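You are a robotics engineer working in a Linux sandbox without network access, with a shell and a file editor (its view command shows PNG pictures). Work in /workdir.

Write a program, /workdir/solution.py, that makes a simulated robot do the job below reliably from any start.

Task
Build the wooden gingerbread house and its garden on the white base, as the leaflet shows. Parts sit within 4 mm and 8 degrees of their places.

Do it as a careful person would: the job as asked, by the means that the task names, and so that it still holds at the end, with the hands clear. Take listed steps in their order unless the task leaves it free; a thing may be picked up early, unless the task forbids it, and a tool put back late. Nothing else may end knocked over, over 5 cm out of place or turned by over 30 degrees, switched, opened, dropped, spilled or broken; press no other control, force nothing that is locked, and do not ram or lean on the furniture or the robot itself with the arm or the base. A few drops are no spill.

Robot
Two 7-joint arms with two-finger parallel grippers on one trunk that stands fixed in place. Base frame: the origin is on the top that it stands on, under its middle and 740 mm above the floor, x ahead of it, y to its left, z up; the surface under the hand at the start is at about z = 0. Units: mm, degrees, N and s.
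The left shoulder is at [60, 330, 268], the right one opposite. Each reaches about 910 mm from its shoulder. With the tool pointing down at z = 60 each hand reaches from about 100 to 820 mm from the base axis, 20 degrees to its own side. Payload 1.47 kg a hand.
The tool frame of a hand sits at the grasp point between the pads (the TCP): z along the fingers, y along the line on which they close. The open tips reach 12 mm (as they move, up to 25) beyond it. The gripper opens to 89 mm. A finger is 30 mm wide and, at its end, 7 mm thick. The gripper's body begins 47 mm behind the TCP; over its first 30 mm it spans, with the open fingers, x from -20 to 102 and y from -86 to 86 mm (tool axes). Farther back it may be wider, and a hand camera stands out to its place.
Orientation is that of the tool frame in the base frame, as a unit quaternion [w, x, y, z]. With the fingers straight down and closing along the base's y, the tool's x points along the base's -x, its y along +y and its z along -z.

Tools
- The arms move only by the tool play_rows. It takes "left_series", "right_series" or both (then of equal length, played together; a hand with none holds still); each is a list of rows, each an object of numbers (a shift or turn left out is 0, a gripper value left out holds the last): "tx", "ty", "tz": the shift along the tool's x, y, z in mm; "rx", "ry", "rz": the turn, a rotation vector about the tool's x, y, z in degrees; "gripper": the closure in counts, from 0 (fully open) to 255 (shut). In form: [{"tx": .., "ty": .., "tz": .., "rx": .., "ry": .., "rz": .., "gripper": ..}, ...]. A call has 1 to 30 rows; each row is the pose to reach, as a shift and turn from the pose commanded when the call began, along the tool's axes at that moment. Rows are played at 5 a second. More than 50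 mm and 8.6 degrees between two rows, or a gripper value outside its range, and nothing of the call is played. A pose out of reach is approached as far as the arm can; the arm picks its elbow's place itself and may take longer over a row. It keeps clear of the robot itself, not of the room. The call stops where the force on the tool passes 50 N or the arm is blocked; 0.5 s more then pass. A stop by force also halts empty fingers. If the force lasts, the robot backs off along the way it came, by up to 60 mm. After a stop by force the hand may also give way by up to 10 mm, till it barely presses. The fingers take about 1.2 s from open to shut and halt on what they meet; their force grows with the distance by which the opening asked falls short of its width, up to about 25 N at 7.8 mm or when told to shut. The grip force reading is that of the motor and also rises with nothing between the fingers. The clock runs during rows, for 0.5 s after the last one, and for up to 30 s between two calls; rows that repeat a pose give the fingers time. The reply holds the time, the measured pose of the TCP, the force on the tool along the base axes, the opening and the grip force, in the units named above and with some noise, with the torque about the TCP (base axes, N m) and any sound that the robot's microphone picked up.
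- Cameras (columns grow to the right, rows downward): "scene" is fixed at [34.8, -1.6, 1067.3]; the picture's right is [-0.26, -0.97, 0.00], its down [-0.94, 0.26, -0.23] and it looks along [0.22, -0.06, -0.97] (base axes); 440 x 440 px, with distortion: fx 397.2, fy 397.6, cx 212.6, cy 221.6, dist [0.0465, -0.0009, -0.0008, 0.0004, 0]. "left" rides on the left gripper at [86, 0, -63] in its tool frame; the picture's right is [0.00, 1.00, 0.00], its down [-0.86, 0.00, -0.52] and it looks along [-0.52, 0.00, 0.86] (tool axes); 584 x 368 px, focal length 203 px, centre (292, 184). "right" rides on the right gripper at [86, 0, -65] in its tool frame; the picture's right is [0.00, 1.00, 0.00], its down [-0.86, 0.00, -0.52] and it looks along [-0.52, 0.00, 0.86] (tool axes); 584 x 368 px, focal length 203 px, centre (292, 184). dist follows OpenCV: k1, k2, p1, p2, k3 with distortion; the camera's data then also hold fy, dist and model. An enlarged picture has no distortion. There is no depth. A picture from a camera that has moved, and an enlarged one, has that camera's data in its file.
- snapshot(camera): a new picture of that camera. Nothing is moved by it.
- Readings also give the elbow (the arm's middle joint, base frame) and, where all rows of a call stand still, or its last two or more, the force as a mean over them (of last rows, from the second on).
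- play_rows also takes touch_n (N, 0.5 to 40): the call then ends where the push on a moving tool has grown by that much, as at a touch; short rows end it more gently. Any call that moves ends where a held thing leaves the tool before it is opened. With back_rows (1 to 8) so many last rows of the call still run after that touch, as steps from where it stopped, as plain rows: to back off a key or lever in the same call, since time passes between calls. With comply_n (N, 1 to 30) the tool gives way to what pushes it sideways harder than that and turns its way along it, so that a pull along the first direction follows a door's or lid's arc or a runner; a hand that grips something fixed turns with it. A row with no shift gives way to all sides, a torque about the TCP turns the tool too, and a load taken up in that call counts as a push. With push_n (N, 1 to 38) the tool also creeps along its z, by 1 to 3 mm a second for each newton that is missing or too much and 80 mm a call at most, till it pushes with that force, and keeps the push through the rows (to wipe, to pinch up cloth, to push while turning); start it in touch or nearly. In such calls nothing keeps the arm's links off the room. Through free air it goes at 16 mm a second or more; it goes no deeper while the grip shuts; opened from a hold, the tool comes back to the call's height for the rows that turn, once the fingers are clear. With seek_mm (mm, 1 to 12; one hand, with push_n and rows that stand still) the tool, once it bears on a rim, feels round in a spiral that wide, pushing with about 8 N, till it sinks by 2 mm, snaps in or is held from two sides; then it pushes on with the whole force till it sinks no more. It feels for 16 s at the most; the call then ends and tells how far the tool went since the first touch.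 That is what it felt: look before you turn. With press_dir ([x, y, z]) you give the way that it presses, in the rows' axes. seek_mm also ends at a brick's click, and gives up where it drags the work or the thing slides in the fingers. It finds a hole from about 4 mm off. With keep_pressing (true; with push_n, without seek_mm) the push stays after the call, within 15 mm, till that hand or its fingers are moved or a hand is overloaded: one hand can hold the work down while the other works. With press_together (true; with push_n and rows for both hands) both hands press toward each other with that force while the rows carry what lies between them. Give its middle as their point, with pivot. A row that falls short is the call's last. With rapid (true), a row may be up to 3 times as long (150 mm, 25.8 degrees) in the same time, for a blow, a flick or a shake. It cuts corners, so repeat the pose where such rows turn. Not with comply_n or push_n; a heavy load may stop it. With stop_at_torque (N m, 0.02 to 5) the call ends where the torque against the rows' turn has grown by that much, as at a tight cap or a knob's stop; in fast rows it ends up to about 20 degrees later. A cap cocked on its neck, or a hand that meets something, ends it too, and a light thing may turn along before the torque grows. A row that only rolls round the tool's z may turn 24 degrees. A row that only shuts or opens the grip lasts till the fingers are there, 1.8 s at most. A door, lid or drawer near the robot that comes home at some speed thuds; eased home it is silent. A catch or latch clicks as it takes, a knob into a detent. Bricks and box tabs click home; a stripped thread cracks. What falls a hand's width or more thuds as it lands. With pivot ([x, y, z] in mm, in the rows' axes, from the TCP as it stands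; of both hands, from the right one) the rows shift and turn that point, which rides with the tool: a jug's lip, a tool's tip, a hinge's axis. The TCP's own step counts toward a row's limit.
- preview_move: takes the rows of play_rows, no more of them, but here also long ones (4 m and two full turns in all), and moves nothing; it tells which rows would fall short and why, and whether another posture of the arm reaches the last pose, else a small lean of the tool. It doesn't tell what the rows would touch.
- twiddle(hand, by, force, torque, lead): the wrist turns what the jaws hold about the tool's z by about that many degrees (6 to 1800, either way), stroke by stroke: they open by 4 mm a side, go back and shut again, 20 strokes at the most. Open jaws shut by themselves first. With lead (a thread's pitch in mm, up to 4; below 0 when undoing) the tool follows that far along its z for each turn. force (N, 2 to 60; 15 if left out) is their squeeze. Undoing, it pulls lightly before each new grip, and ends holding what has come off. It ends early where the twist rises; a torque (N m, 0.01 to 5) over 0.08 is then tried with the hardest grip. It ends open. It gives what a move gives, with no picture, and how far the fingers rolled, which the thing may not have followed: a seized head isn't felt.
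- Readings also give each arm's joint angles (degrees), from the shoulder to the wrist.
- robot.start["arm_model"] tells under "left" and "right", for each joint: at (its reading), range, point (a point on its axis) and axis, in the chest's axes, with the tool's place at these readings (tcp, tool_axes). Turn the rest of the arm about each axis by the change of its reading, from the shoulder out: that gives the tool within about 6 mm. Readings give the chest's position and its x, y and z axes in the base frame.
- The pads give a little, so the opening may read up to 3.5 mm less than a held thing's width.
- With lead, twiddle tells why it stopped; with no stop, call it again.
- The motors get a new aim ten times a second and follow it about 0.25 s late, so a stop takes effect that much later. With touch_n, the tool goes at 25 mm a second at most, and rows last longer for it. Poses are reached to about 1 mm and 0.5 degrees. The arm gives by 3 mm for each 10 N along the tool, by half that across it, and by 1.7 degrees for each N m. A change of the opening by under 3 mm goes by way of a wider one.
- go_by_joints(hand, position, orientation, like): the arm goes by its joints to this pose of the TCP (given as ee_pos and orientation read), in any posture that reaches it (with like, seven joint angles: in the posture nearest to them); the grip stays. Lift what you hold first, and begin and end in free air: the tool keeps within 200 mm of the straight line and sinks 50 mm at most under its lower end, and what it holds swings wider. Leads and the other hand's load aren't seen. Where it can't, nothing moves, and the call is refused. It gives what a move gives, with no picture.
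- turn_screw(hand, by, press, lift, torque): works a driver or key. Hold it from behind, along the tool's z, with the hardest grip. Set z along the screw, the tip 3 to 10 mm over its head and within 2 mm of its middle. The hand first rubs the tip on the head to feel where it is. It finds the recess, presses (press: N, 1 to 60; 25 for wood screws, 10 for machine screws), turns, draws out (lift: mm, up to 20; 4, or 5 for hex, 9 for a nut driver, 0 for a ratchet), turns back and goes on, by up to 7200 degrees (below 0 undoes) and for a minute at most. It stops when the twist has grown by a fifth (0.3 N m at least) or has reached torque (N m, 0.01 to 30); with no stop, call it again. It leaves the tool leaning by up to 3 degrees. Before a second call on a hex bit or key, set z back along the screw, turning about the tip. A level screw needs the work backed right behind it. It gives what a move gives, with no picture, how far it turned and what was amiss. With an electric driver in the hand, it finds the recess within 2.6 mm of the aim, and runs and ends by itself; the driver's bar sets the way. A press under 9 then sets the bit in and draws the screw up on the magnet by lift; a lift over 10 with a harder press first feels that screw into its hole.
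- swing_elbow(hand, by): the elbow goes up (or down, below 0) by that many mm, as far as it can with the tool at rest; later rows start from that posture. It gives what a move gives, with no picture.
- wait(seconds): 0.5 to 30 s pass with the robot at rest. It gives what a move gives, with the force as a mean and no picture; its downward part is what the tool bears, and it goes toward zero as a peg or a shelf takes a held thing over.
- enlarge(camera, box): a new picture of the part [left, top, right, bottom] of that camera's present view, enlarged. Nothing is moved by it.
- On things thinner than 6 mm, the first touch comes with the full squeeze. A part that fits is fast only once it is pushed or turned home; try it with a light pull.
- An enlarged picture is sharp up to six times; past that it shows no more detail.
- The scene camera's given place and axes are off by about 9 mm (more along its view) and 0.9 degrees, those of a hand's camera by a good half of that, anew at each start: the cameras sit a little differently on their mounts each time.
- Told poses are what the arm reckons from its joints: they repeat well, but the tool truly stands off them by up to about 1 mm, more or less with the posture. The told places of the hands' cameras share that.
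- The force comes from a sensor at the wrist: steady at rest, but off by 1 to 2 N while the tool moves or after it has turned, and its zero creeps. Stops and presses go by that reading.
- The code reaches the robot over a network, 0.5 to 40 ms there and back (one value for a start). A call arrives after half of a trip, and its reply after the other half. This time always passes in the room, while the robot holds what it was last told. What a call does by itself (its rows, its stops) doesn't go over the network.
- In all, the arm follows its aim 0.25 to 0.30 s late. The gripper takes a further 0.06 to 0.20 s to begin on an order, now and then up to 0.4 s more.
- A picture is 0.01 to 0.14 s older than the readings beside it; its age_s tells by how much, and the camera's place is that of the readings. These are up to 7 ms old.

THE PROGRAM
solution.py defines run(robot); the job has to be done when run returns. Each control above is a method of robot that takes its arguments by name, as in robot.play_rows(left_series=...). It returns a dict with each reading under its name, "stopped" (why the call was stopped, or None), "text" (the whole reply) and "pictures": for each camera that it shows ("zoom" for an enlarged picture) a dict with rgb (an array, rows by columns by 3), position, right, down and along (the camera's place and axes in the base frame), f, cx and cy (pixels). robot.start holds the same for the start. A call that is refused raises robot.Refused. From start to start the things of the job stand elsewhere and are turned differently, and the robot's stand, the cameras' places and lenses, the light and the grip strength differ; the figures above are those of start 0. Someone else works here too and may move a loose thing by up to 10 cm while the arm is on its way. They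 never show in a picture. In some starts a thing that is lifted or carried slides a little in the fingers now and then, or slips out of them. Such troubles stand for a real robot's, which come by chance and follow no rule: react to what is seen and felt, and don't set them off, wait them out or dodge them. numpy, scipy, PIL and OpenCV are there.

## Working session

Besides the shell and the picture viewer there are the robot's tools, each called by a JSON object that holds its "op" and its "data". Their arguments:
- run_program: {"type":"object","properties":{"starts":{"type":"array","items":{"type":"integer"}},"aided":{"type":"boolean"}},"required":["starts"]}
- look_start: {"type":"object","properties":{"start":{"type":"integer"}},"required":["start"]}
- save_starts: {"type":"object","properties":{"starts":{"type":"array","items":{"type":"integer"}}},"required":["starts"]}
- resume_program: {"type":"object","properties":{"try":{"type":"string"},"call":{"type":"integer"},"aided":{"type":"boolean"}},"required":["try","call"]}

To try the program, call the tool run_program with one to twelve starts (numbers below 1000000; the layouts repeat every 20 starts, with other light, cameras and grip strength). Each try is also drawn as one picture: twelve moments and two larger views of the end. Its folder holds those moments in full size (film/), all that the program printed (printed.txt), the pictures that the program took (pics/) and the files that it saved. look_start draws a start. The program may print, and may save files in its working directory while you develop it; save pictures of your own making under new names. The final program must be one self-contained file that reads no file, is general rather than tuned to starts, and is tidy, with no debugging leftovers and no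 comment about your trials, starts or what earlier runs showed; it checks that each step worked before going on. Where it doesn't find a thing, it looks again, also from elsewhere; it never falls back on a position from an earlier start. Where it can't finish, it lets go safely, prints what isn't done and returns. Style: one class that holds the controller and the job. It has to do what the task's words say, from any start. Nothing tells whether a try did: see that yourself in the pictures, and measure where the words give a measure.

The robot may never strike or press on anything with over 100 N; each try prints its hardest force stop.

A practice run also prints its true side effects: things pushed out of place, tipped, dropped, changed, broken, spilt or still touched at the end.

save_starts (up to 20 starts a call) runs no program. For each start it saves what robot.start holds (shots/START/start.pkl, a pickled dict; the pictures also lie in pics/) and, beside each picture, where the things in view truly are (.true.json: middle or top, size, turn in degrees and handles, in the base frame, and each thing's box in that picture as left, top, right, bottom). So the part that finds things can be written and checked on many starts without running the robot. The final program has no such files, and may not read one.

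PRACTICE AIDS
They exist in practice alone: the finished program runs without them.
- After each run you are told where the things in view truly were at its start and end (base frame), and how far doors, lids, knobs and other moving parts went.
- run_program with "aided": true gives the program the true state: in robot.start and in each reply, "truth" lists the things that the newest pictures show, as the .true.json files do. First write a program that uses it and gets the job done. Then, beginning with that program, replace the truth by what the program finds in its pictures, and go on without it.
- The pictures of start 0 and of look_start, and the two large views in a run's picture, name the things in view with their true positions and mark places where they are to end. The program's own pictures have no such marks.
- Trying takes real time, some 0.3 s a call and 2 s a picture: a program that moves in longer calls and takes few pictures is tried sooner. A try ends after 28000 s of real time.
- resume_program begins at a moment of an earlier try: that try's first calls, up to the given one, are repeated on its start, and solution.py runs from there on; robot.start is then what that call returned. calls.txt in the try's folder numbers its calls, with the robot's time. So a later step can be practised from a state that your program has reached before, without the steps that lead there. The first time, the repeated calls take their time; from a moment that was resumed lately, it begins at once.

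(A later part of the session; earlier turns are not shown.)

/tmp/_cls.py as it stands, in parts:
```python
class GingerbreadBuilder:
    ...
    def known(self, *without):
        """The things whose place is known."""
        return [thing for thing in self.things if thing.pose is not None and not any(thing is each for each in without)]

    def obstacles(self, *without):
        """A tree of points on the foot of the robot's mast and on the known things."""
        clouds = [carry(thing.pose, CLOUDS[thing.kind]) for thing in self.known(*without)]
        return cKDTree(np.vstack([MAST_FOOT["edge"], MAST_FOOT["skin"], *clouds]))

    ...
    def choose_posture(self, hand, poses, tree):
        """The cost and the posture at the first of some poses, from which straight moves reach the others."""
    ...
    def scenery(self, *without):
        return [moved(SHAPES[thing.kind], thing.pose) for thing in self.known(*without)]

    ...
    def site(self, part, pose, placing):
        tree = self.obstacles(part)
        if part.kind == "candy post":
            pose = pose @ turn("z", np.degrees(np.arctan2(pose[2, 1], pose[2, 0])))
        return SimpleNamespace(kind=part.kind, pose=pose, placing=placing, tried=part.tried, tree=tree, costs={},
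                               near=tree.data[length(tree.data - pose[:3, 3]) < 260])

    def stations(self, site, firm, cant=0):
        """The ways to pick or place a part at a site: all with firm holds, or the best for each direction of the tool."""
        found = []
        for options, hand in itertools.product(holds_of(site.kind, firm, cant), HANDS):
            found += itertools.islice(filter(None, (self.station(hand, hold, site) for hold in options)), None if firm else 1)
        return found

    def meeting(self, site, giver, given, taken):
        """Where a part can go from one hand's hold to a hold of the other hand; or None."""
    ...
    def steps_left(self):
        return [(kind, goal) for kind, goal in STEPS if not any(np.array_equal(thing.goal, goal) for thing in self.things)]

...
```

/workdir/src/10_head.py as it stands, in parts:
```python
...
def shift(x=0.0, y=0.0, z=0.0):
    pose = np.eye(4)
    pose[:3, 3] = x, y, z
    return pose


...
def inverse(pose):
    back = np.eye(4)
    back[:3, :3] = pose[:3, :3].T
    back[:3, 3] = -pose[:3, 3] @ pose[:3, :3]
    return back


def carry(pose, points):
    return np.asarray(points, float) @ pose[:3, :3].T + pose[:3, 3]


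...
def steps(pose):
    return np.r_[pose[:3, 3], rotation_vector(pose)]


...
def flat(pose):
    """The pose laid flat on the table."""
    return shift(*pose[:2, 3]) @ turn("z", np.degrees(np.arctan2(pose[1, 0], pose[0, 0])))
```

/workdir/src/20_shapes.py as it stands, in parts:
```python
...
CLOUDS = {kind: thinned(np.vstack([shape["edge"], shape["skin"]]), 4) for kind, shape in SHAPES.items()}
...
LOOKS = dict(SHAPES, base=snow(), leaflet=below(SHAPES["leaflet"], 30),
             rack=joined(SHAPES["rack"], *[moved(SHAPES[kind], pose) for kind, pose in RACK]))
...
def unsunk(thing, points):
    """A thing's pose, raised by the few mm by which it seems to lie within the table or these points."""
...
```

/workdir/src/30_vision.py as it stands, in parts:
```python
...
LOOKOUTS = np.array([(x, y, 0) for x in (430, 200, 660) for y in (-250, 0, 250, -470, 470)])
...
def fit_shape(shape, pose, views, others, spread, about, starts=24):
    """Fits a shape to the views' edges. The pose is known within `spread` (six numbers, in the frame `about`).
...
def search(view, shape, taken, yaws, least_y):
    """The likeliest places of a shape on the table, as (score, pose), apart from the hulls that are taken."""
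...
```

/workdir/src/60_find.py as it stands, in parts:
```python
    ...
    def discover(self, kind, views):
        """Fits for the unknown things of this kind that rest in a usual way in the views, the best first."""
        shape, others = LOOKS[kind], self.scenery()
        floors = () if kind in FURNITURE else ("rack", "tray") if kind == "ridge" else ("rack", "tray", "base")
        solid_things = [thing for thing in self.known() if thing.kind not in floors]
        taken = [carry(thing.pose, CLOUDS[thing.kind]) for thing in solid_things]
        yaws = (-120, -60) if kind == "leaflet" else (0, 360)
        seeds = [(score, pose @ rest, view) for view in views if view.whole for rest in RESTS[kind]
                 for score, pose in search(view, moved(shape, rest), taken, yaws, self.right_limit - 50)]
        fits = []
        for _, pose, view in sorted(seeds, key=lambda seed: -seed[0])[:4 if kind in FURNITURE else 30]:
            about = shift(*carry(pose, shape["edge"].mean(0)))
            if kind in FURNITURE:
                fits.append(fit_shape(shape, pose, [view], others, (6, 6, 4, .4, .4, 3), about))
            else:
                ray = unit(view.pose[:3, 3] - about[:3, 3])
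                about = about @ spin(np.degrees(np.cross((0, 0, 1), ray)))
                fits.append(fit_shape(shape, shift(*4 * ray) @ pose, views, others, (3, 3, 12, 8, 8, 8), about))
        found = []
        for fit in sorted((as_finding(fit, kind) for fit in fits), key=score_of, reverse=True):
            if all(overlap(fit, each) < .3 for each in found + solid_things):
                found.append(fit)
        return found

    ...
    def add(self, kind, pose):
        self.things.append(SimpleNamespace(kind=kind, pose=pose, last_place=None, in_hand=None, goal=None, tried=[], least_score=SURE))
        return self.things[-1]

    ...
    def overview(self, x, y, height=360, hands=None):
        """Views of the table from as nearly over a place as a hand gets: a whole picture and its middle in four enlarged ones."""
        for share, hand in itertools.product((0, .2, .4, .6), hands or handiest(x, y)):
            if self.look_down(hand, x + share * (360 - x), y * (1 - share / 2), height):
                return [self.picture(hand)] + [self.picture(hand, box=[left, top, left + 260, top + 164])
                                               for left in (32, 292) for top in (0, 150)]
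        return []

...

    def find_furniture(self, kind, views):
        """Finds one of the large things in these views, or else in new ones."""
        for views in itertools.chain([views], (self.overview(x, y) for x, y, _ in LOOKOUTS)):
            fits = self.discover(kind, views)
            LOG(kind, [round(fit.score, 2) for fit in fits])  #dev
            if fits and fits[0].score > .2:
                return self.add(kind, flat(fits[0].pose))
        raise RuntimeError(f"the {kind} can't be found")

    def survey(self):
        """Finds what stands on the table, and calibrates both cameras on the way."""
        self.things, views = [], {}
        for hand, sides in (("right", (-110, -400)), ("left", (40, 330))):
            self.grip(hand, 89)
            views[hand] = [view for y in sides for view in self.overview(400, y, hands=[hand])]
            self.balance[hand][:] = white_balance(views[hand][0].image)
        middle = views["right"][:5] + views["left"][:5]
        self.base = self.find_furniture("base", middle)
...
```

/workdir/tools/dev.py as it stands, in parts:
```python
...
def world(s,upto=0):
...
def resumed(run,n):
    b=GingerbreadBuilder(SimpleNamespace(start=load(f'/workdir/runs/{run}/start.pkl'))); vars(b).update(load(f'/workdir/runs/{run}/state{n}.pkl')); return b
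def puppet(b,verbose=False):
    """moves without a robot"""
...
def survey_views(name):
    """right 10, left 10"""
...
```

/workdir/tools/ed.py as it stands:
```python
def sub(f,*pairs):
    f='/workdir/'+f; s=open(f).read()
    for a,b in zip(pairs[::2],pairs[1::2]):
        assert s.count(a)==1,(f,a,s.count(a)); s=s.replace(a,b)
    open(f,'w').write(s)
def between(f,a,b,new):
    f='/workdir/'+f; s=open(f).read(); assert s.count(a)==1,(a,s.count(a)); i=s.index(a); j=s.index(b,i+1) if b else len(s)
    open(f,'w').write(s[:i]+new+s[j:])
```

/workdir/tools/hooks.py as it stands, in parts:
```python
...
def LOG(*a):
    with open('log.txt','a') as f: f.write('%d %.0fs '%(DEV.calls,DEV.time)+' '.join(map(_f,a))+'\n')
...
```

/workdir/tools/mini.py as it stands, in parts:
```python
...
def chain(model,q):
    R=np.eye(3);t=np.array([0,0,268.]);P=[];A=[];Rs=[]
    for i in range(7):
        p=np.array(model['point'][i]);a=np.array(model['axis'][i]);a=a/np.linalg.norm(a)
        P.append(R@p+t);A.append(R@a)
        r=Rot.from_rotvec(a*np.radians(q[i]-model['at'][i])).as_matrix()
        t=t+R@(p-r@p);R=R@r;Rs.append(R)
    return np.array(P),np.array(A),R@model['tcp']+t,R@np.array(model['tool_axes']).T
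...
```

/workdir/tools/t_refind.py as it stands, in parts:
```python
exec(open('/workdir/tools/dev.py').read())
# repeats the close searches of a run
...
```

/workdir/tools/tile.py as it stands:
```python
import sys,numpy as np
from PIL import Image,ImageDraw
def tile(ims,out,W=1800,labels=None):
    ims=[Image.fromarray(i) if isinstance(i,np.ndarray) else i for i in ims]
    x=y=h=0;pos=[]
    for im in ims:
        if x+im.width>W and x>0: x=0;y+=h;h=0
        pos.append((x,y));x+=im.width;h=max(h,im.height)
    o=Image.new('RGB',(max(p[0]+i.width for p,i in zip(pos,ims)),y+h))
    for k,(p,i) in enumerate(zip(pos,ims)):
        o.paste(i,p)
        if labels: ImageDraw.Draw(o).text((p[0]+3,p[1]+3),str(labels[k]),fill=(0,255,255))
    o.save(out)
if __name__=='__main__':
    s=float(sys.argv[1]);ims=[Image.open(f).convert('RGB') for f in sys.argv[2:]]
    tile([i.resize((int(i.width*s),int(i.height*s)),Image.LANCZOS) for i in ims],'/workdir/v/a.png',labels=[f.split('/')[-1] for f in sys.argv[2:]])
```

```bash
cd /workdir && cat tools/hooks.py tools/build.sh tools/brief.sh tools/lg.sh tools/ed.py tools/par.sh; grep -h " rack \[\| base \[\| leaflet \[" runs/03[23]_*/log.txt | awk '{$1="";$2="";print}' | sort | tr '\n' ';'
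```

```text
# ======== dev hooks
import pickle,os,time,traceback
np.set_printoptions(suppress=True,precision=2,linewidth=200)
DEV=SimpleNamespace(calls=0,n=0,time=0,t0=time.time())
def _f(x): return '%.2f'%x if isinstance(x,(float,np.floating)) else '['+' '.join('%.2f'%v for v in x.ravel())+']' if isinstance(x,np.ndarray) else str(x)
def LOG(*a):
    with open('log.txt','a') as f: f.write('%d %.0fs '%(DEV.calls,DEV.time)+' '.join(map(_f,a))+'\n')
def STATE(b,h): return 'F%s M%s w%.1f'%(b.reading[h+'_force'],b.reading[h+'_moment'],b.reading[h+'_width'])
def _pack(v):
    if not hasattr(v,'file'):
        DEV.v=getattr(DEV,'v',0)+1; v.file='v%04d.pkl'%DEV.v; pickle.dump(dict(vars(v),image=v.raw,raw=None),open(v.file,'wb'))
    return v.file
def KEEP(name,views,/,**k): pickle.dump(([_pack(v) for v in views],k),open(name+'.pkl','wb'))
def SHOW(tag,views,shape,fit,others=(),prior=None,about=None):
    DEV.n+=1; name=shape if isinstance(shape,str) else 'site'; sh=SHAPES[shape] if isinstance(shape,str) else shape
    LOG('#%d'%DEV.n,tag,name,'%.2f(%.2f %.2f) n%d'%(fit.score,fit.outline,fit.skin,fit.points),'' if prior is None else steps(inverse(about)@fit.pose@inverse(prior)@about))
    b=DEV.b
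    KEEP('f%03d'%DEV.n,views,tag=tag,name=name,shape=None if isinstance(shape,str) else sh,pose=fit.pose,prior=prior,about=about,doubt=fit.doubt,tool=dict(b.tool),
         things=[(t.kind,t.pose) for t in b.known()])
def SAVE(b,tag):
    LOG('save',tag); pickle.dump(dict({k:v for k,v in vars(b).items() if k not in('robot','view_of')},reading={k:v for k,v in b.reading.items() if k!='pictures'}),open('state%d.pkl'%DEV.calls,'wb'))
class Spy:
    def __init__(s,r): s._r=r; s.start=r.start; s.Refused=r.Refused
    def __getattr__(s,n):
        def call(**k):
            DEV.calls+=1; r=getattr(s._r,n)(**k); DEV.time=r.get('time',DEV.time)
            if r.get('stopped') and 'touch_n' not in k: LOG('STOP',n,r['stopped'][:100])
            snd=[l for l in r['text'].split('\n') if 'sound' in l.lower() or 'thud' in l]
            if snd: LOG('SOUND',snd,[x for x in r if x not in s.start])
            if r.get('truth'): DEV.truth=r['truth']
            return r
        return call
def run(robot):
    spy=Spy(robot)
    if RESUME:
        spy.start=dict(pickle.load(open(os.path.dirname(RESUME)+'/start.pkl','rb')))
    pickle.dump(spy.start,open('start.pkl','wb'))
    b=DEV.b=GingerbreadBuilder(spy); vo=b.view_of
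    def view_of(h,p):
        v=vo(h,p); v.raw=np.asarray(p['rgb'],np.uint8); return v
    b.view_of=view_of
    if RESUME:
        vars(b).update(pickle.load(open(RESUME,'rb'))); DEV.calls=int(RESUME.split('state')[-1][:-4]); b.at_rest=False; b.rest()
    try: globals().get('experiment',GingerbreadBuilder.build)(b)
    except Exception: print(traceback.format_exc()[-200:]); LOG('CRASH',traceback.format_exc())
    LOG('end, real %.0f s'%(time.time()-DEV.t0))
#!/bin/bash
# build.sh final | dev [state.pkl] [experiment.py]
cd /workdir
if [ "$1" = final ]; then cat src/*.py | grep -v '#dev$' > solution.py
else cat src/*.py tools/hooks.py $3 > solution.py; echo "RESUME='${2:+/workdir/$2}'" >> solution.py; fi
python3 -m py_compile solution.py
#!/bin/bash
# brief.sh run-prefix : one line per start
for d in /workdir/runs/$1*; do python3 - $d <<'P'
import sys,re
d=sys.argv[1]; out=[]; cur=None
for l in open(d+'/log.txt'):
    w=l.split()
    if '=====' in l:
        m=re.search(r'===== (.*) ((?:left|right|-)+) (\d+)',l); cur=[w[0]+':'+m[1][:4]+''.join(x[0].upper() for x in m[2].split('-'))+(m[3] if int(m[3])>200 else ''),0]; out.append(cur)
    elif ' lower ' in l and cur: cur[1]+=1
    elif 'NOTE find' in l:
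        x=[float(a) for a in re.findall(r'-?\d+\.\d+',l)]; out.append(['f%.2f(%.0f,%.0f,%.0f|%.1f)'%(max(x[1:3]),*x[3:6],x[8]),None])
    elif re.search('STOP|SOUND|FAIL|Error|end,|NOTE',l) and 'raise' not in l:
        t=re.sub(r"FAIL |the |NOTE ",'',' '.join(w[2:])); out.append(['<'+w[0]+' '+t[:90 if 'Error' in l else 38]+'>',None])
res=[]
for a,n in out:
    a+=('' if n in(None,0,1) else 'x%d'%n)
    if not res or res[-1]!=a: res.append(a)
print(d.split('/')[-1],' '.join(res)[:1800])
P
done
#!/bin/bash
# lg.sh run from to : log lines between two call numbers, without the in-hand hypotheses
awk -v a=$2 -v b=$3 '$1>=a && $1<=b && $4!="held" && $3!="save"' /workdir/runs/$1/log.txt | cut -c1-${4:-150}
def sub(f,*pairs):
    f='/workdir/'+f; s=open(f).read()
    for a,b in zip(pairs[::2],pairs[1::2]):
        assert s.count(a)==1,(f,a,s.count(a)); s=s.replace(a,b)
    open(f,'w').write(s)
def between(f,a,b,new):
    f='/workdir/'+f; s=open(f).read(); assert s.count(a)==1,(a,s.count(a)); i=s.index(a); j=s.index(b,i+1) if b else len(s)
    open(f,'w').write(s[:i]+new+s[j:])
#!/bin/bash
# par.sh script  a b c ... : runs on two cores
export OMP_NUM_THREADS=1 OPENBLAS_NUM_THREADS=1; f=$1; shift; A=(); B=(); i=0
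for x in "$@"; do if ((i%2)); then B+=($x); else A+=($x); fi; i=$((i+1)); done
python3 $f ${A[@]} >/tmp/o1 2>&1 & python3 $f ${B[@]} >/tmp/o2 2>&1; wait; cat /tmp/o1 /tmp/o2
  base [0.76, 0.23, 0.14];  base [0.79, 0.13];  base [0.79, 0.32];  base [0.8, 0.13];  base [0.81, 0.26];  base [0.81];  base [0.82, 0.18];  base [0.82, 0.21];  base [0.82];  base [0.83, 0.21];  base [0.83, 0.2];  base [0.83, 0.81, 0.23];  base [0.85, 0.13];  base [0.85, 0.15, 0.11];  base [0.87, 0.24];  base [0.87];  base [0.88, 0.14];  base [0.88, 0.22];  base [0.88, 0.23];  base [0.88];  base [0.89, 0.1];  base [0.89, 0.23];  base [0.89, 0.27, 0.12];  base [0.89];  leaflet [0.6, 0.24, 0.12];  leaflet [0.87, 0.08];  leaflet [0.87, 0.26];  leaflet [0.91, 0.45, 0.2];  leaflet [0.94, 0.15];  leaflet [0.94, 0.5];  leaflet [0.97, 0.32];  leaflet [0.98, 0.38, 0.11];  leaflet [0.98];  leaflet [0.99, 0.13];  leaflet [0.99, 0.18];  leaflet [1.0, 0.04];  leaflet [1.0, 0.12, 0.09];  leaflet [1.0, 0.12];  leaflet [1.0, 0.14];  leaflet [1.0, 0.15];  leaflet [1.0, 0.16, 0.09];  leaflet [1.0, 0.28, 0.11];  leaflet [1.0, 0.29, 0.08];  leaflet [1.0, 0.29];  leaflet [1.0, 0.3];  leaflet [1.0, 0.65, 0.1];  leaflet [1.0];  leaflet [1.0];  placed tree base [-0.02 -0.20 -0.72 0.35 -0.89 -0.17];  placed tree base [-0.05 0.12 -0.74 0.23 -0.51 -0.25];  placed tree base [-0.10 -0.08 -1.06 -0.06 -0.27 -0.35];  placed tree base [-0.14 -0.05 -0.84 -0.04 0.10 0.45];  placed tree base [-0.16 0.04 -0.61 0.18 0.07 0.73];  placed tree base [-0.16 0.24 -0.59 0.05 -0.18 0.14];  placed tree base [-0.18 -0.14 -0.26 0.14 0.21 0.01];  placed tree base [-0.20 -0.04 -0.86 -0.06 -0.07 -0.10];  placed tree base [-0.22 -0.11 -1.31 0.04 -0.30 0.81];  placed tree base [-0.22 -0.22 -1.26 0.22 -0.41 0.09];  placed tree base [-0.31 -0.23 -1.11 0.35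 0.10 -0.27];  placed tree base [-0.47 0.27 -1.33 -0.15 -0.71 0.12];  placed tree base [-0.63 0.17 -0.32 0.10 0.11 0.26];  placed tree base [-0.69 0.26 -0.90 -0.13 0.40 -0.67];  placed tree base [-0.78 -0.36 0.40 0.31 0.18 -0.29];  placed tree base [-0.80 -0.11 -0.98 0.17 -0.64 -0.22];  placed tree base [-0.90 0.07 -0.12 0.15 0.24 -0.18];  placed tree base [-0.90 0.75 -0.41 0.31 0.06 -0.13];  placed tree base [0.05 -0.20 -0.69 0.55 -0.77 0.10];  placed tree base [0.06 -0.07 -0.93 0.28 -0.72 0.22];  rack [0.32];  rack [0.62];  rack [0.62];  rack [0.63];  rack [0.65];  rack [0.65];  rack [0.65];  rack [0.66];  rack [0.66];  rack [0.66];  rack [0.67];  rack [0.68];  rack [0.68];  rack [0.69];  rack [0.69];  rack [0.6];  rack [0.72];  rack [0.72];  rack [0.72];  rack [0.73];  rack [0.74];  rack [0.7];  rack [0.7];  rack [0.7];
```

```bash
cd /workdir && cat > /tmp/r1.py <<'E'
exec(open('/workdir/tools/dev.py').read())
for name in sys.argv[1:]:
    s,V=survey_views(name); w=world(s%20); b=world(s%20); b.things=[t for t in b.things if t.kind in('base','leaflet')]; b.right_limit=-450
    L=[v for v in V if v.hand=='left']; true=[t for t in w.things if t.kind=='rack'][0].pose
    shape,others=LOOKS['rack'],b.scenery(); taken=[carry(t.pose,CLOUDS[t.kind]) for t in b.known()]
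    seeds=[(sc,p,v) for v in L if v.whole for sc,p in search(v,shape,taken,(0,360),-500)]
    print(name,'true',steps(true)[[0,1,5]])
    for sc,pose,view in sorted(seeds,key=lambda s:-s[0])[:8]:
        about=shift(*carry(pose,shape['edge'].mean(0)))
        f=fit_shape(shape,pose,[view],others,(6,6,4,.4,.4,3),about)
        g=fit_shape(shape,pose,[view],others,(14,14,2,.3,.3,5),about,120)
        print('  %.2f'%sc,L.index(view) if 0 else '',steps(inverse(true)@pose)[[0,1,5]],'%.2f'%f.score,steps(inverse(true)@f.pose)[[0,1,2,5]],'%.2f'%g.score,steps(inverse(true)@g.pose)[[0,1,2,5]])
E
python3 /tmp/r1.py 033_start102 032_start92 032_start96; grep -n "LOOKS" src/20_shapes.py; grep -n "RACK" -A8 src/20_shapes.py | head -40
```

```text
033_start102 true [371. 407. -87.]
  0.22  [-11.59  -5.16  -0.  ] 0.26 [-15.62  -1.74   0.84   0.33] 0.68 [-0.34 -1.45  0.48  0.62]
  0.15  [18.78 -6.75 -3.37] 0.32 [13.47 -3.7   3.57 -0.49] 0.67 [ 0.49 -4.84  0.32  0.62]
032_start92 true [355. 220. -90.]
  0.18  [-9.71  4.62 -0.37] 0.72 [-0.75 -0.83 -0.62 -0.01] 0.71 [-0.79 -0.69 -0.22 -0.02]
  0.10  [-1.57  4.62 -0.37] 0.70 [-0.74 -0.27 -0.3   0.01] 0.70 [-0.61 -0.16  0.03 -0.  ]
032_start96 true [309.3  360.61 -93.77]
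  0.17  [-17.73  -1.41   3.4 ] 0.26 [-8.2   0.18  5.8   3.63] 0.73 [-0.98  0.28  0.01 -0.18]
  0.12  [11.91  6.17  0.03] 0.69 [-0.32  1.43 -0.24 -0.06] 0.69 [-0.15  1.56 -0.02 -0.07]
189:LOOKS = dict(SHAPES, base=snow(), leaflet=below(SHAPES["leaflet"], 30),
178:RACK = ([(kind, shift(-52, 68 * row - 102, 10)) for row, kind in enumerate(["side wall"] * 2 + ["gable wall"] * 2)]
179-        + [(kind, shift(85, 68 * row - 102, 10)) for row, kind in enumerate(PLATES[2:])])
180-
181-
182-def below(shape, height):
183-    """A shape without its edge and skin points above this height."""
184-    low = {"edge": ("edge", "along", "sides", "side_paints", "sort"), "skin": ("skin", "outward", "paint")}
185-    return dict(shape, **{key: shape[key][shape[points][:, 2] < height] for points, keys in low.items() for key in keys})
186-
--
190:             rack=joined(SHAPES["rack"], *[moved(SHAPES[kind], pose) for kind, pose in RACK]))
191-
192-
193-def middle_of(thing):
194-    return carry(thing.pose, MIDDLES[thing.kind])
195-
196-
197-def overlap(thing, other):
198-    """The share of one placed thing that lies within the box round another."""
```

```bash
cd /workdir && cat > /tmp/e.py <<'E'
exec(open('/workdir/tools/ed.py').read())
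sub('src/60_find.py','''                fits.append(fit_shape(shape, pose, [view], others, (6, 6, 4, .4, .4, 3), about))
''','''                rough = fit_shape(shape, pose, [view], others, (14, 14, 2, .3, .3, 5), about, 120)
                fits += [fit_shape(shape, each, [view], others, (6, 6, 4, .4, .4, 3), about) for each in (pose, rough.pose)]
''')
between('src/60_find.py','    def find_furniture','    def survey','''    def find_furniture(self, kind, views):
        """Finds one of the large things in these views, or else in new ones. A doubtful fit is taken only if no better one turns up."""
        fits = []
        for index, views in enumerate(itertools.chain([views], (self.overview(x, y) for x, y, _ in LOOKOUTS))):
            fits = sorted(fits + self.discover(kind, views), key=score_of, reverse=True)
            LOG(kind, [round(fit.score, 2) for fit in fits])  #dev
            if fits and fits[0].score > max(.5 - .05 * index, .25):
                return self.add(kind, flat(fits[0].pose))
        raise RuntimeError(f"the {kind} can't be found")

''')
E
python3 /tmp/e.py; cat src/45_holds.py; tools/lg.sh 033_start109 336 420 170 | head -50
```

```text
# ---------------------------------------------------------------- ways to hold and seat the parts

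def pinch(x, z, width, depth, y=0, heading=0, slope=0, tilts=()):
    """A point of a part to take between the pads: the width there, how far the tips may pass it, how the closing line
    is turned away from y, and the tilts of the tool at which this hold will do for seating the part."""
    return SimpleNamespace(pose=shift(x, y, z) @ turn("y", slope) @ turn("z", heading), width=width, depth=depth, tilts=tilts)


def edgewise(x, z, width, slope=0):
    """A pinch across a plate's edges, for when it lies flat."""
    return pinch(x, z, width, 4.5, heading=90, slope=slope)


LEANS = range(-30, 31, 15)
PINCHES = {
    "side wall": [pinch(0, 74, 8, 12, tilts=LEANS), pinch(50, 22, 8, 12), pinch(52, 68, 8, 12), pinch(0, 12, 8, 12),
                  edgewise(0, 65, 78.8), edgewise(55.3, 65, 13.4)],
    "gable wall": [pinch(0, 106, 8, 12, tilts=LEANS), pinch(52, 60, 8, 12), pinch(36, 84, 8, 12), pinch(20, 12, 8, 12),
                   edgewise(0, 16, 82.8), edgewise(57.8, 16, 14.4), edgewise(49.9, 106.2, 12.4, slope=40)],
    "door": [pinch(0, 37, 34, 5.5, heading=90, tilts=(-30, -20, 10, 15, 20, 30, 40)), pinch(0, 50, 8, 12), pinch(0, 6, 8, 12),
             edgewise(0, 2, 34), edgewise(0, 31.5, 63, slope=90)],
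    "figure": [pinch(0, 67, 8, 12, tilts=LEANS), pinch(0, 10, 8, 12), edgewise(0, 7, 40), edgewise(0, 68.5, 24),
               edgewise(0, 49.8, 54), edgewise(0, 40.1, 80.3, slope=90)],
    "tree base": [pinch(0, 54, 8, 12, tilts=LEANS), pinch(14, 14, 8, 12), edgewise(0, 8, 64), edgewise(0, 0, 40),
                  edgewise(0, 33, 66, slope=90)],
    "tree top": [pinch(0, 68, 8, 10.5, tilts=LEANS), pinch(17, 12, 8, 12), edgewise(0, 4, 63.8),
                 edgewise(0, 41, 82, slope=90), edgewise(3.7, 10.3, 60, slope=20)],
    "roof panel": [pinch(0, 13, 19.2, 4.6, heading=heading, tilts=LEANS) for heading in range(0, 180, 30)]
                  + [pinch(x, 3, 6, 12, y=y, heading=90, slope=90) for x, y in ((37, 0), (0, 52))],
    "ridge": [pinch(0, 6, 36, 3.6, heading=90, tilts=range(-45, 46, 15)), pinch(0, 6, 36, 3.6, y=42, heading=90),
              pinch(0, 30, 8.1, 6.5, tilts=LEANS), pinch(0, 30, 8.1, 6.5, heading=90, tilts=LEANS),
              pinch(10, 10.8, 21.6, 12, y=42, heading=90, slope=90)],
    "chimney": [pinch(0, 19, 22, 11, tilts=range(-90, 91, 15)), pinch(0, -6, 22, 9)],
    "candy post": [pinch(0, 48.5, 21.7, 10, tilts=range(-75, 76, 15)), pinch(0, 16, 8, 7)],
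}


@functools.lru_cache
def holds_of(kind, firm, cant=0):
    """Ways to hold a part, either firmly for seating it or just to hand it over: a list for each direction of the tool.

    The hand may be canted toward one finger, to reach into a corner.
    """
    directions = []
    for each in PINCHES[kind]:
        for tilt, roll in itertools.product(*((each.tilts, [0]) if firm else (range(0, 360, 15), (0, 180)))):
            options = []
            for aside, share in itertools.product((0, 6, -6, 12, -12) if firm else (0, 7, -7, 13, -13), (1, .55, .25)):
                depth = share * each.depth + each.width / 2 * np.sin(np.radians(abs(cant)))
                pose = (each.pose @ turn("y", tilt) @ turn("x", 180 + cant) @ turn("z", roll)
                        @ shift(aside, 0, depth - tip_reach(each.width)))
                openings = [opening for opening in np.minimum(each.width + np.array([20, 9, 2.2]), 88.7)
                            if gripper_gap(pose, opening, CLOUDS[kind], table=False) > (1.2 if firm else .3)]
                cost = 1.5 * abs(tilt) * firm + 2 * abs(aside) + 4 * (1 - share) * each.depth
                options += [SimpleNamespace(cost=cost + (not firm) * length(each.pose[:3, 3] - MIDDLES[kind]) / 2, pose=pose,
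                                            width=each.width, openings=openings[:2], direction=(id(each), tilt, cant, roll))] * bool(openings)
            directions += [sorted(options, key=cost_of)] * bool(options)
    return sorted(directions, key=lambda options: options[0].cost)


def leave_room(one, other, twin):
    """Whether two hands can come to and leave these holds on one part, the second hold being on a twin pose of it."""
    relative = inverse(one.pose) @ twin @ other.pose
    return relative[2, 2] < .6 and all(
        gripper_gap(pose @ shift(z=-back), opening, gripper_cloud(still.width), table=False) > 3.5
        for pose, moving, still in ((relative, other, one), (inverse(relative), one, other))
        for back, opening in [(0, moving.width)] + [(back, moving.openings[-1]) for back in (0, 25, 50, 80)])


def cost_of(choice):
    return choice.cost


# The length of each part's way home from where it may first touch.
WAYS = {"side wall": 12, "gable wall": 76, "door": 12, "figure": 12, "tree base": 12, "tree top": 54, "roof panel": 14,
        "ridge": 15, "chimney": 14.4, "candy post": 12}
HOVER, STAND_OFF, LIFT = 10, 75, 45
TOLERANCE = (4, 8)
ATTEMPTS = 8
PECKS = np.array([(0, 0), (1, 0), (-1, 0), (0, 1), (0, -1), (1, 1), (-1, -1), (1, -1), (-1, 1)], float)


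336 479s #114 site site 0.77(0.81 0.74) n1020 [0.14 0.37 0.60 0.08 0.03 -0.06]
336 479s #115 look ridge 0.86(0.86 1.00) n352 [-0.27 -0.07 0.64 -0.10 -0.05 0.08]
336 479s placed ridge [-0.26 -0.10 0.64 -0.10 -0.05 0.08]
336 479s ===== chimney right-left 681.26 [-19.91 0.00 -0.67 -0.00 105.00 -0.00]
342 504s #116 look chimney 0.99(0.99 0.89) n134 [-0.08 0.70 1.48 0.28 -0.61 1.61]
345 507s #117 look chimney 0.99(0.99 0.92) n271 [0.17 -0.09 0.06 0.01 -0.04 -0.03]
348 511s FAIL the hand met something on its way to the chimney 
349 514s ===== chimney right-left 680.00 [-19.91 0.00 -0.67 -0.00 105.00 -0.00]
353 525s #118 look chimney 0.98(0.98 0.88) n135 [-0.36 -0.31 -0.45 -0.10 0.15 0.06]
356 527s #119 look chimney 0.98(0.98 0.89) n272 [-0.80 0.08 -0.25 0.02 -0.01 -0.04]
359 532s FAIL the hand met something on its way to the chimney 
360 534s ===== chimney right-left 699.56 [19.91 0.00 -0.67 142.80 0.00 -109.58]
364 545s #120 look chimney 0.98(0.98 0.89) n135 [-0.90 0.21 0.51 -0.04 -0.03 0.02]
367 547s #121 look chimney 0.99(0.99 0.89) n272 [0.43 -0.18 -0.11 -0.06 0.04 0.04]
370 552s FAIL the hand met something on its way to the chimney 
371 554s ===== chimney right-left 724.16 [-19.91 0.00 -0.67 -0.00 105.00 -0.00]
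375 567s #122 look chimney 0.98(0.98 0.88) n135 [0.32 -0.02 0.02 -0.05 -0.22 -0.12]
378 569s #123 look chimney 0.99(0.99 0.90) n272 [-0.45 0.18 -0.13 -0.03 -0.01 0.20]
381 574s FAIL the hand met something on its way to the chimney 
382 576s ===== chimney right-left 742.83 [-19.91 0.00 -0.67 -0.00 105.00 -0.00]
386 588s #124 look chimney 0.99(0.99 0.90) n135 [0.52 -0.09 0.26 -0.13 0.12 0.25]
389 590s #125 look chimney 0.99(0.99 0.91) n272 [-0.33 0.23 -0.11 0.23 -0.01 -0.07]
392 595s FAIL the hand met something on its way to the chimney 
393 597s ===== chimney right-left 764.85 [19.91 0.00 -0.67 142.80 0.00 -109.58]
397 608s #126 look chimney 0.99(0.99 0.89) n135 [-0.57 0.13 0.41 0.10 -0.03 -0.19]
400 610s #127 look chimney 0.99(0.99 0.91) n272 [-0.31 -0.01 0.09 -0.06 0.05 0.02]
403 615s FAIL the hand met something on its way to the chimney 
404 617s ===== chimney right-left 782.85 [-19.91 0.00 -0.67 -0.00 105.00 -0.00]
408 630s #128 look chimney 0.98(0.98 0.89) n135 [-0.63 0.11 -0.30 0.08 -0.18 -0.29]
411 632s #129 look chimney 0.99(0.99 0.91) n272 [-0.02 0.03 -0.02 0.02 0.03 0.12]
414 636s FAIL the hand met something on its way to the chimney 
415 638s ===== chimney right-left 800.62 [-19.91 0.00 -0.67 -0.00 105.00 -0.00]
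419 654s #130 look chimney 0.99(0.99 0.89) n135 [-0.06 -0.27 -0.05 -0.03 0.27 -0.01]
```

```bash
cd /workdir && cat > /tmp/r2.py <<'E'
exec(open('/workdir/tools/dev.py').read())
b=puppet(resumed('033_start109',336)); part=[t for t in b.things if t.kind=='chimney'][0]; goal=b.base.pose@b.steps_left()[0][1]
src=b.site(part,unsunk(part,b.obstacles(part).data),False); tg=b.site(part,goal,True)
places=sorted(b.stations(tg,True),key=cost_of); print([(p.hand[0],round(p.cost)) for p in places][:14])
for cant in (0,10,-10):
    picks=sorted(b.stations(src,False,cant)+([] if cant else b.stations(src,True)),key=cost_of)
    for p in picks[:14]:
        c,q=b.choose_posture(p.hand,p.poses,src.tree)
        one=any(p.hand!=pl.hand and b.meeting(tg,p.hand,p.hold,pl.hold) for pl in places)
        print(cant,p.hand,round(p.cost),round(c),p.poses[1][:3,2],q.round(),one)
E
time python3 /tmp/r2.py
```

```text
[('l', 17), ('r', 22), ('l', 23), ('l', 23), ('l', 27), ('r', 28), ('r', 28), ('l', 29), ('l', 29), ('r', 32), ('l', 33), ('l', 33), ('l', 33), ('r', 34)]
0 right 108 211 [-0.45  0.25 -0.86] [  -1.  -26.   -3.  165.   12.   70. -158.] False
0 right 108 211 [-0.45  0.25 -0.86] [  -1.  -26.   -3.  165.   12.   70. -158.] False
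0 right 115 236 [-0.45  0.25 -0.86] [  -2.  -28.   -1.  166.   13.   70. -158.] False
0 right 115 236 [-0.45  0.25 -0.86] [  -2.  -28.   -1.  166.   13.   70. -158.] False
0 right 128 201 [-0.45  0.25 -0.86] [ -1. -26.  -3. 165.  12.  70.  22.] False
0 right 128 201 [-0.45  0.25 -0.86] [ -1. -26.  -3. 165.  12.  70.  22.] False
0 right 137 204 [-0.45  0.25 -0.86] [ -1. -26.  -3. 165.  12.  70.  22.] False
0 right 137 204 [-0.45  0.25 -0.86] [ -1. -26.  -3. 165.  12.  70.  22.] False
0 right 141 199 [-0.45  0.25 -0.86] [  -1.  -26.   -3.  164.   12.   70. -158.] False
0 right 144 169 [-0.45  0.25 -0.86] [ -6. -25.   1. 164.  13.  70.  20.] False
0 right 147 176 [-0.45  0.25 -0.86] [  -6.  -25.    1.  164.   13.   70. -160.] False
0 right 155 208 [-0.45  0.25 -0.86] [  -1.  -26.   -3.  165.   12.   70. -158.] False
0 right 160 192 [-0.45  0.25 -0.86] [ -1. -26.  -3. 164.  12.  70.  22.] False
0 right 169 201 [-0.45  0.25 -0.86] [ -1. -26.  -3. 165.  12.  70.  22.] False
10 right 117 129 [-0.53  0.1  -0.84] [  4. -19.   1. 159.   9.  71.  30.] False
10 right 118 132 [-0.53  0.1  -0.84] [   4.  -19.    1.  159.    9.   71. -150.] False
10 right 125 154 [-0.53  0.1  -0.84] [  10.  -20.   -4.  160.    8.   71. -148.] False
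10 left 142 203 [-0.53  0.1  -0.84] [63. 59.  4. 50. 23. 90. 32.] False
10 right 144 225 [-0.53  0.1  -0.84] [  13.  -23.   -4.  163.   10.   71. -146.] True
10 right 154 295 [-0.35  0.39 -0.85] [  -3.  -33.  -14.  170.   10.   70. -164.] False
10 right 161 247 [-0.33 -0.03 -0.94] [  20.  -39.   -3.  170.    3.   68. -132.] False
10 right 161 270 [-0.35  0.39 -0.85] [-16. -32.  -0. 169.  17.  71.  10.] False
10 right 162 251 [-0.33 -0.03 -0.94] [ 17. -39.   1. 170.   5.  68.  46.] False
10 right 164 286 [-0.33 -0.03 -0.94] [   7.  -41.   14.  170.   13.   70. -140.] False
10 right 164 287 [-0.33 -0.03 -0.94] [  7. -41.  14. 170.  13.  70.  40.] False
10 right 177 367 [-0.35  0.39 -0.85] [  30.  -50.  -54.  170.  -18.   72. -138.] False
10 left 178 301 [-0.33 -0.03 -0.94] [68. 39.  3. 83. 19. 64. 30.] False
10 left 184 345 [-0.33 -0.03 -0.94] [68. 38.  3. 85. 19. 64. 30.] False
-10 right 117 129 [-0.53  0.1  -0.84] [  4. -19.   1. 159.   9.  71.  30.] False
-10 right 118 132 [-0.53  0.1  -0.84] [   4.  -19.    1.  159.    9.   71. -150.] False
-10 right 125 154 [-0.53  0.1  -0.84] [  10.  -20.   -4.  160.    8.   71. -148.] False
-10 left 142 203 [-0.53  0.1  -0.84] [63. 59.  4. 50. 23. 90. 32.] False
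-10 right 144 225 [-0.53  0.1  -0.84] [  13.  -23.   -4.  163.   10.   71. -146.] True
-10 right 154 295 [-0.35  0.39 -0.85] [  -3.  -33.  -14.  170.   10.   70. -164.] False
-10 right 161 247 [-0.33 -0.03 -0.94] [  20.  -39.   -3.  170.    3.   68. -132.] False
-10 right 161 270 [-0.35  0.39 -0.85] [-16. -32.  -0. 169.  17.  71.  10.] False
-10 right 162 251 [-0.33 -0.03 -0.94] [ 17. -39.   1. 170.   5.  68.  46.] False
-10 right 164 286 [-0.33 -0.03 -0.94] [   7.  -41.   14.  170.   13.   70. -140.] False
-10 right 164 287 [-0.33 -0.03 -0.94] [  7. -41.  14. 170.  13.  70.  40.] False
-10 right 177 367 [-0.35  0.39 -0.85] [  30.  -50.  -54.  170.  -18.   72. -138.] False
-10 left 178 301 [-0.33 -0.03 -0.94] [68. 39.  3. 83. 19. 64. 30.] False
-10 left 184 345 [-0.33 -0.03 -0.94] [68. 38.  3. 85. 19. 64. 30.] False
real	0m12.505s
user	0m12.763s
sys	0m0.056s
```

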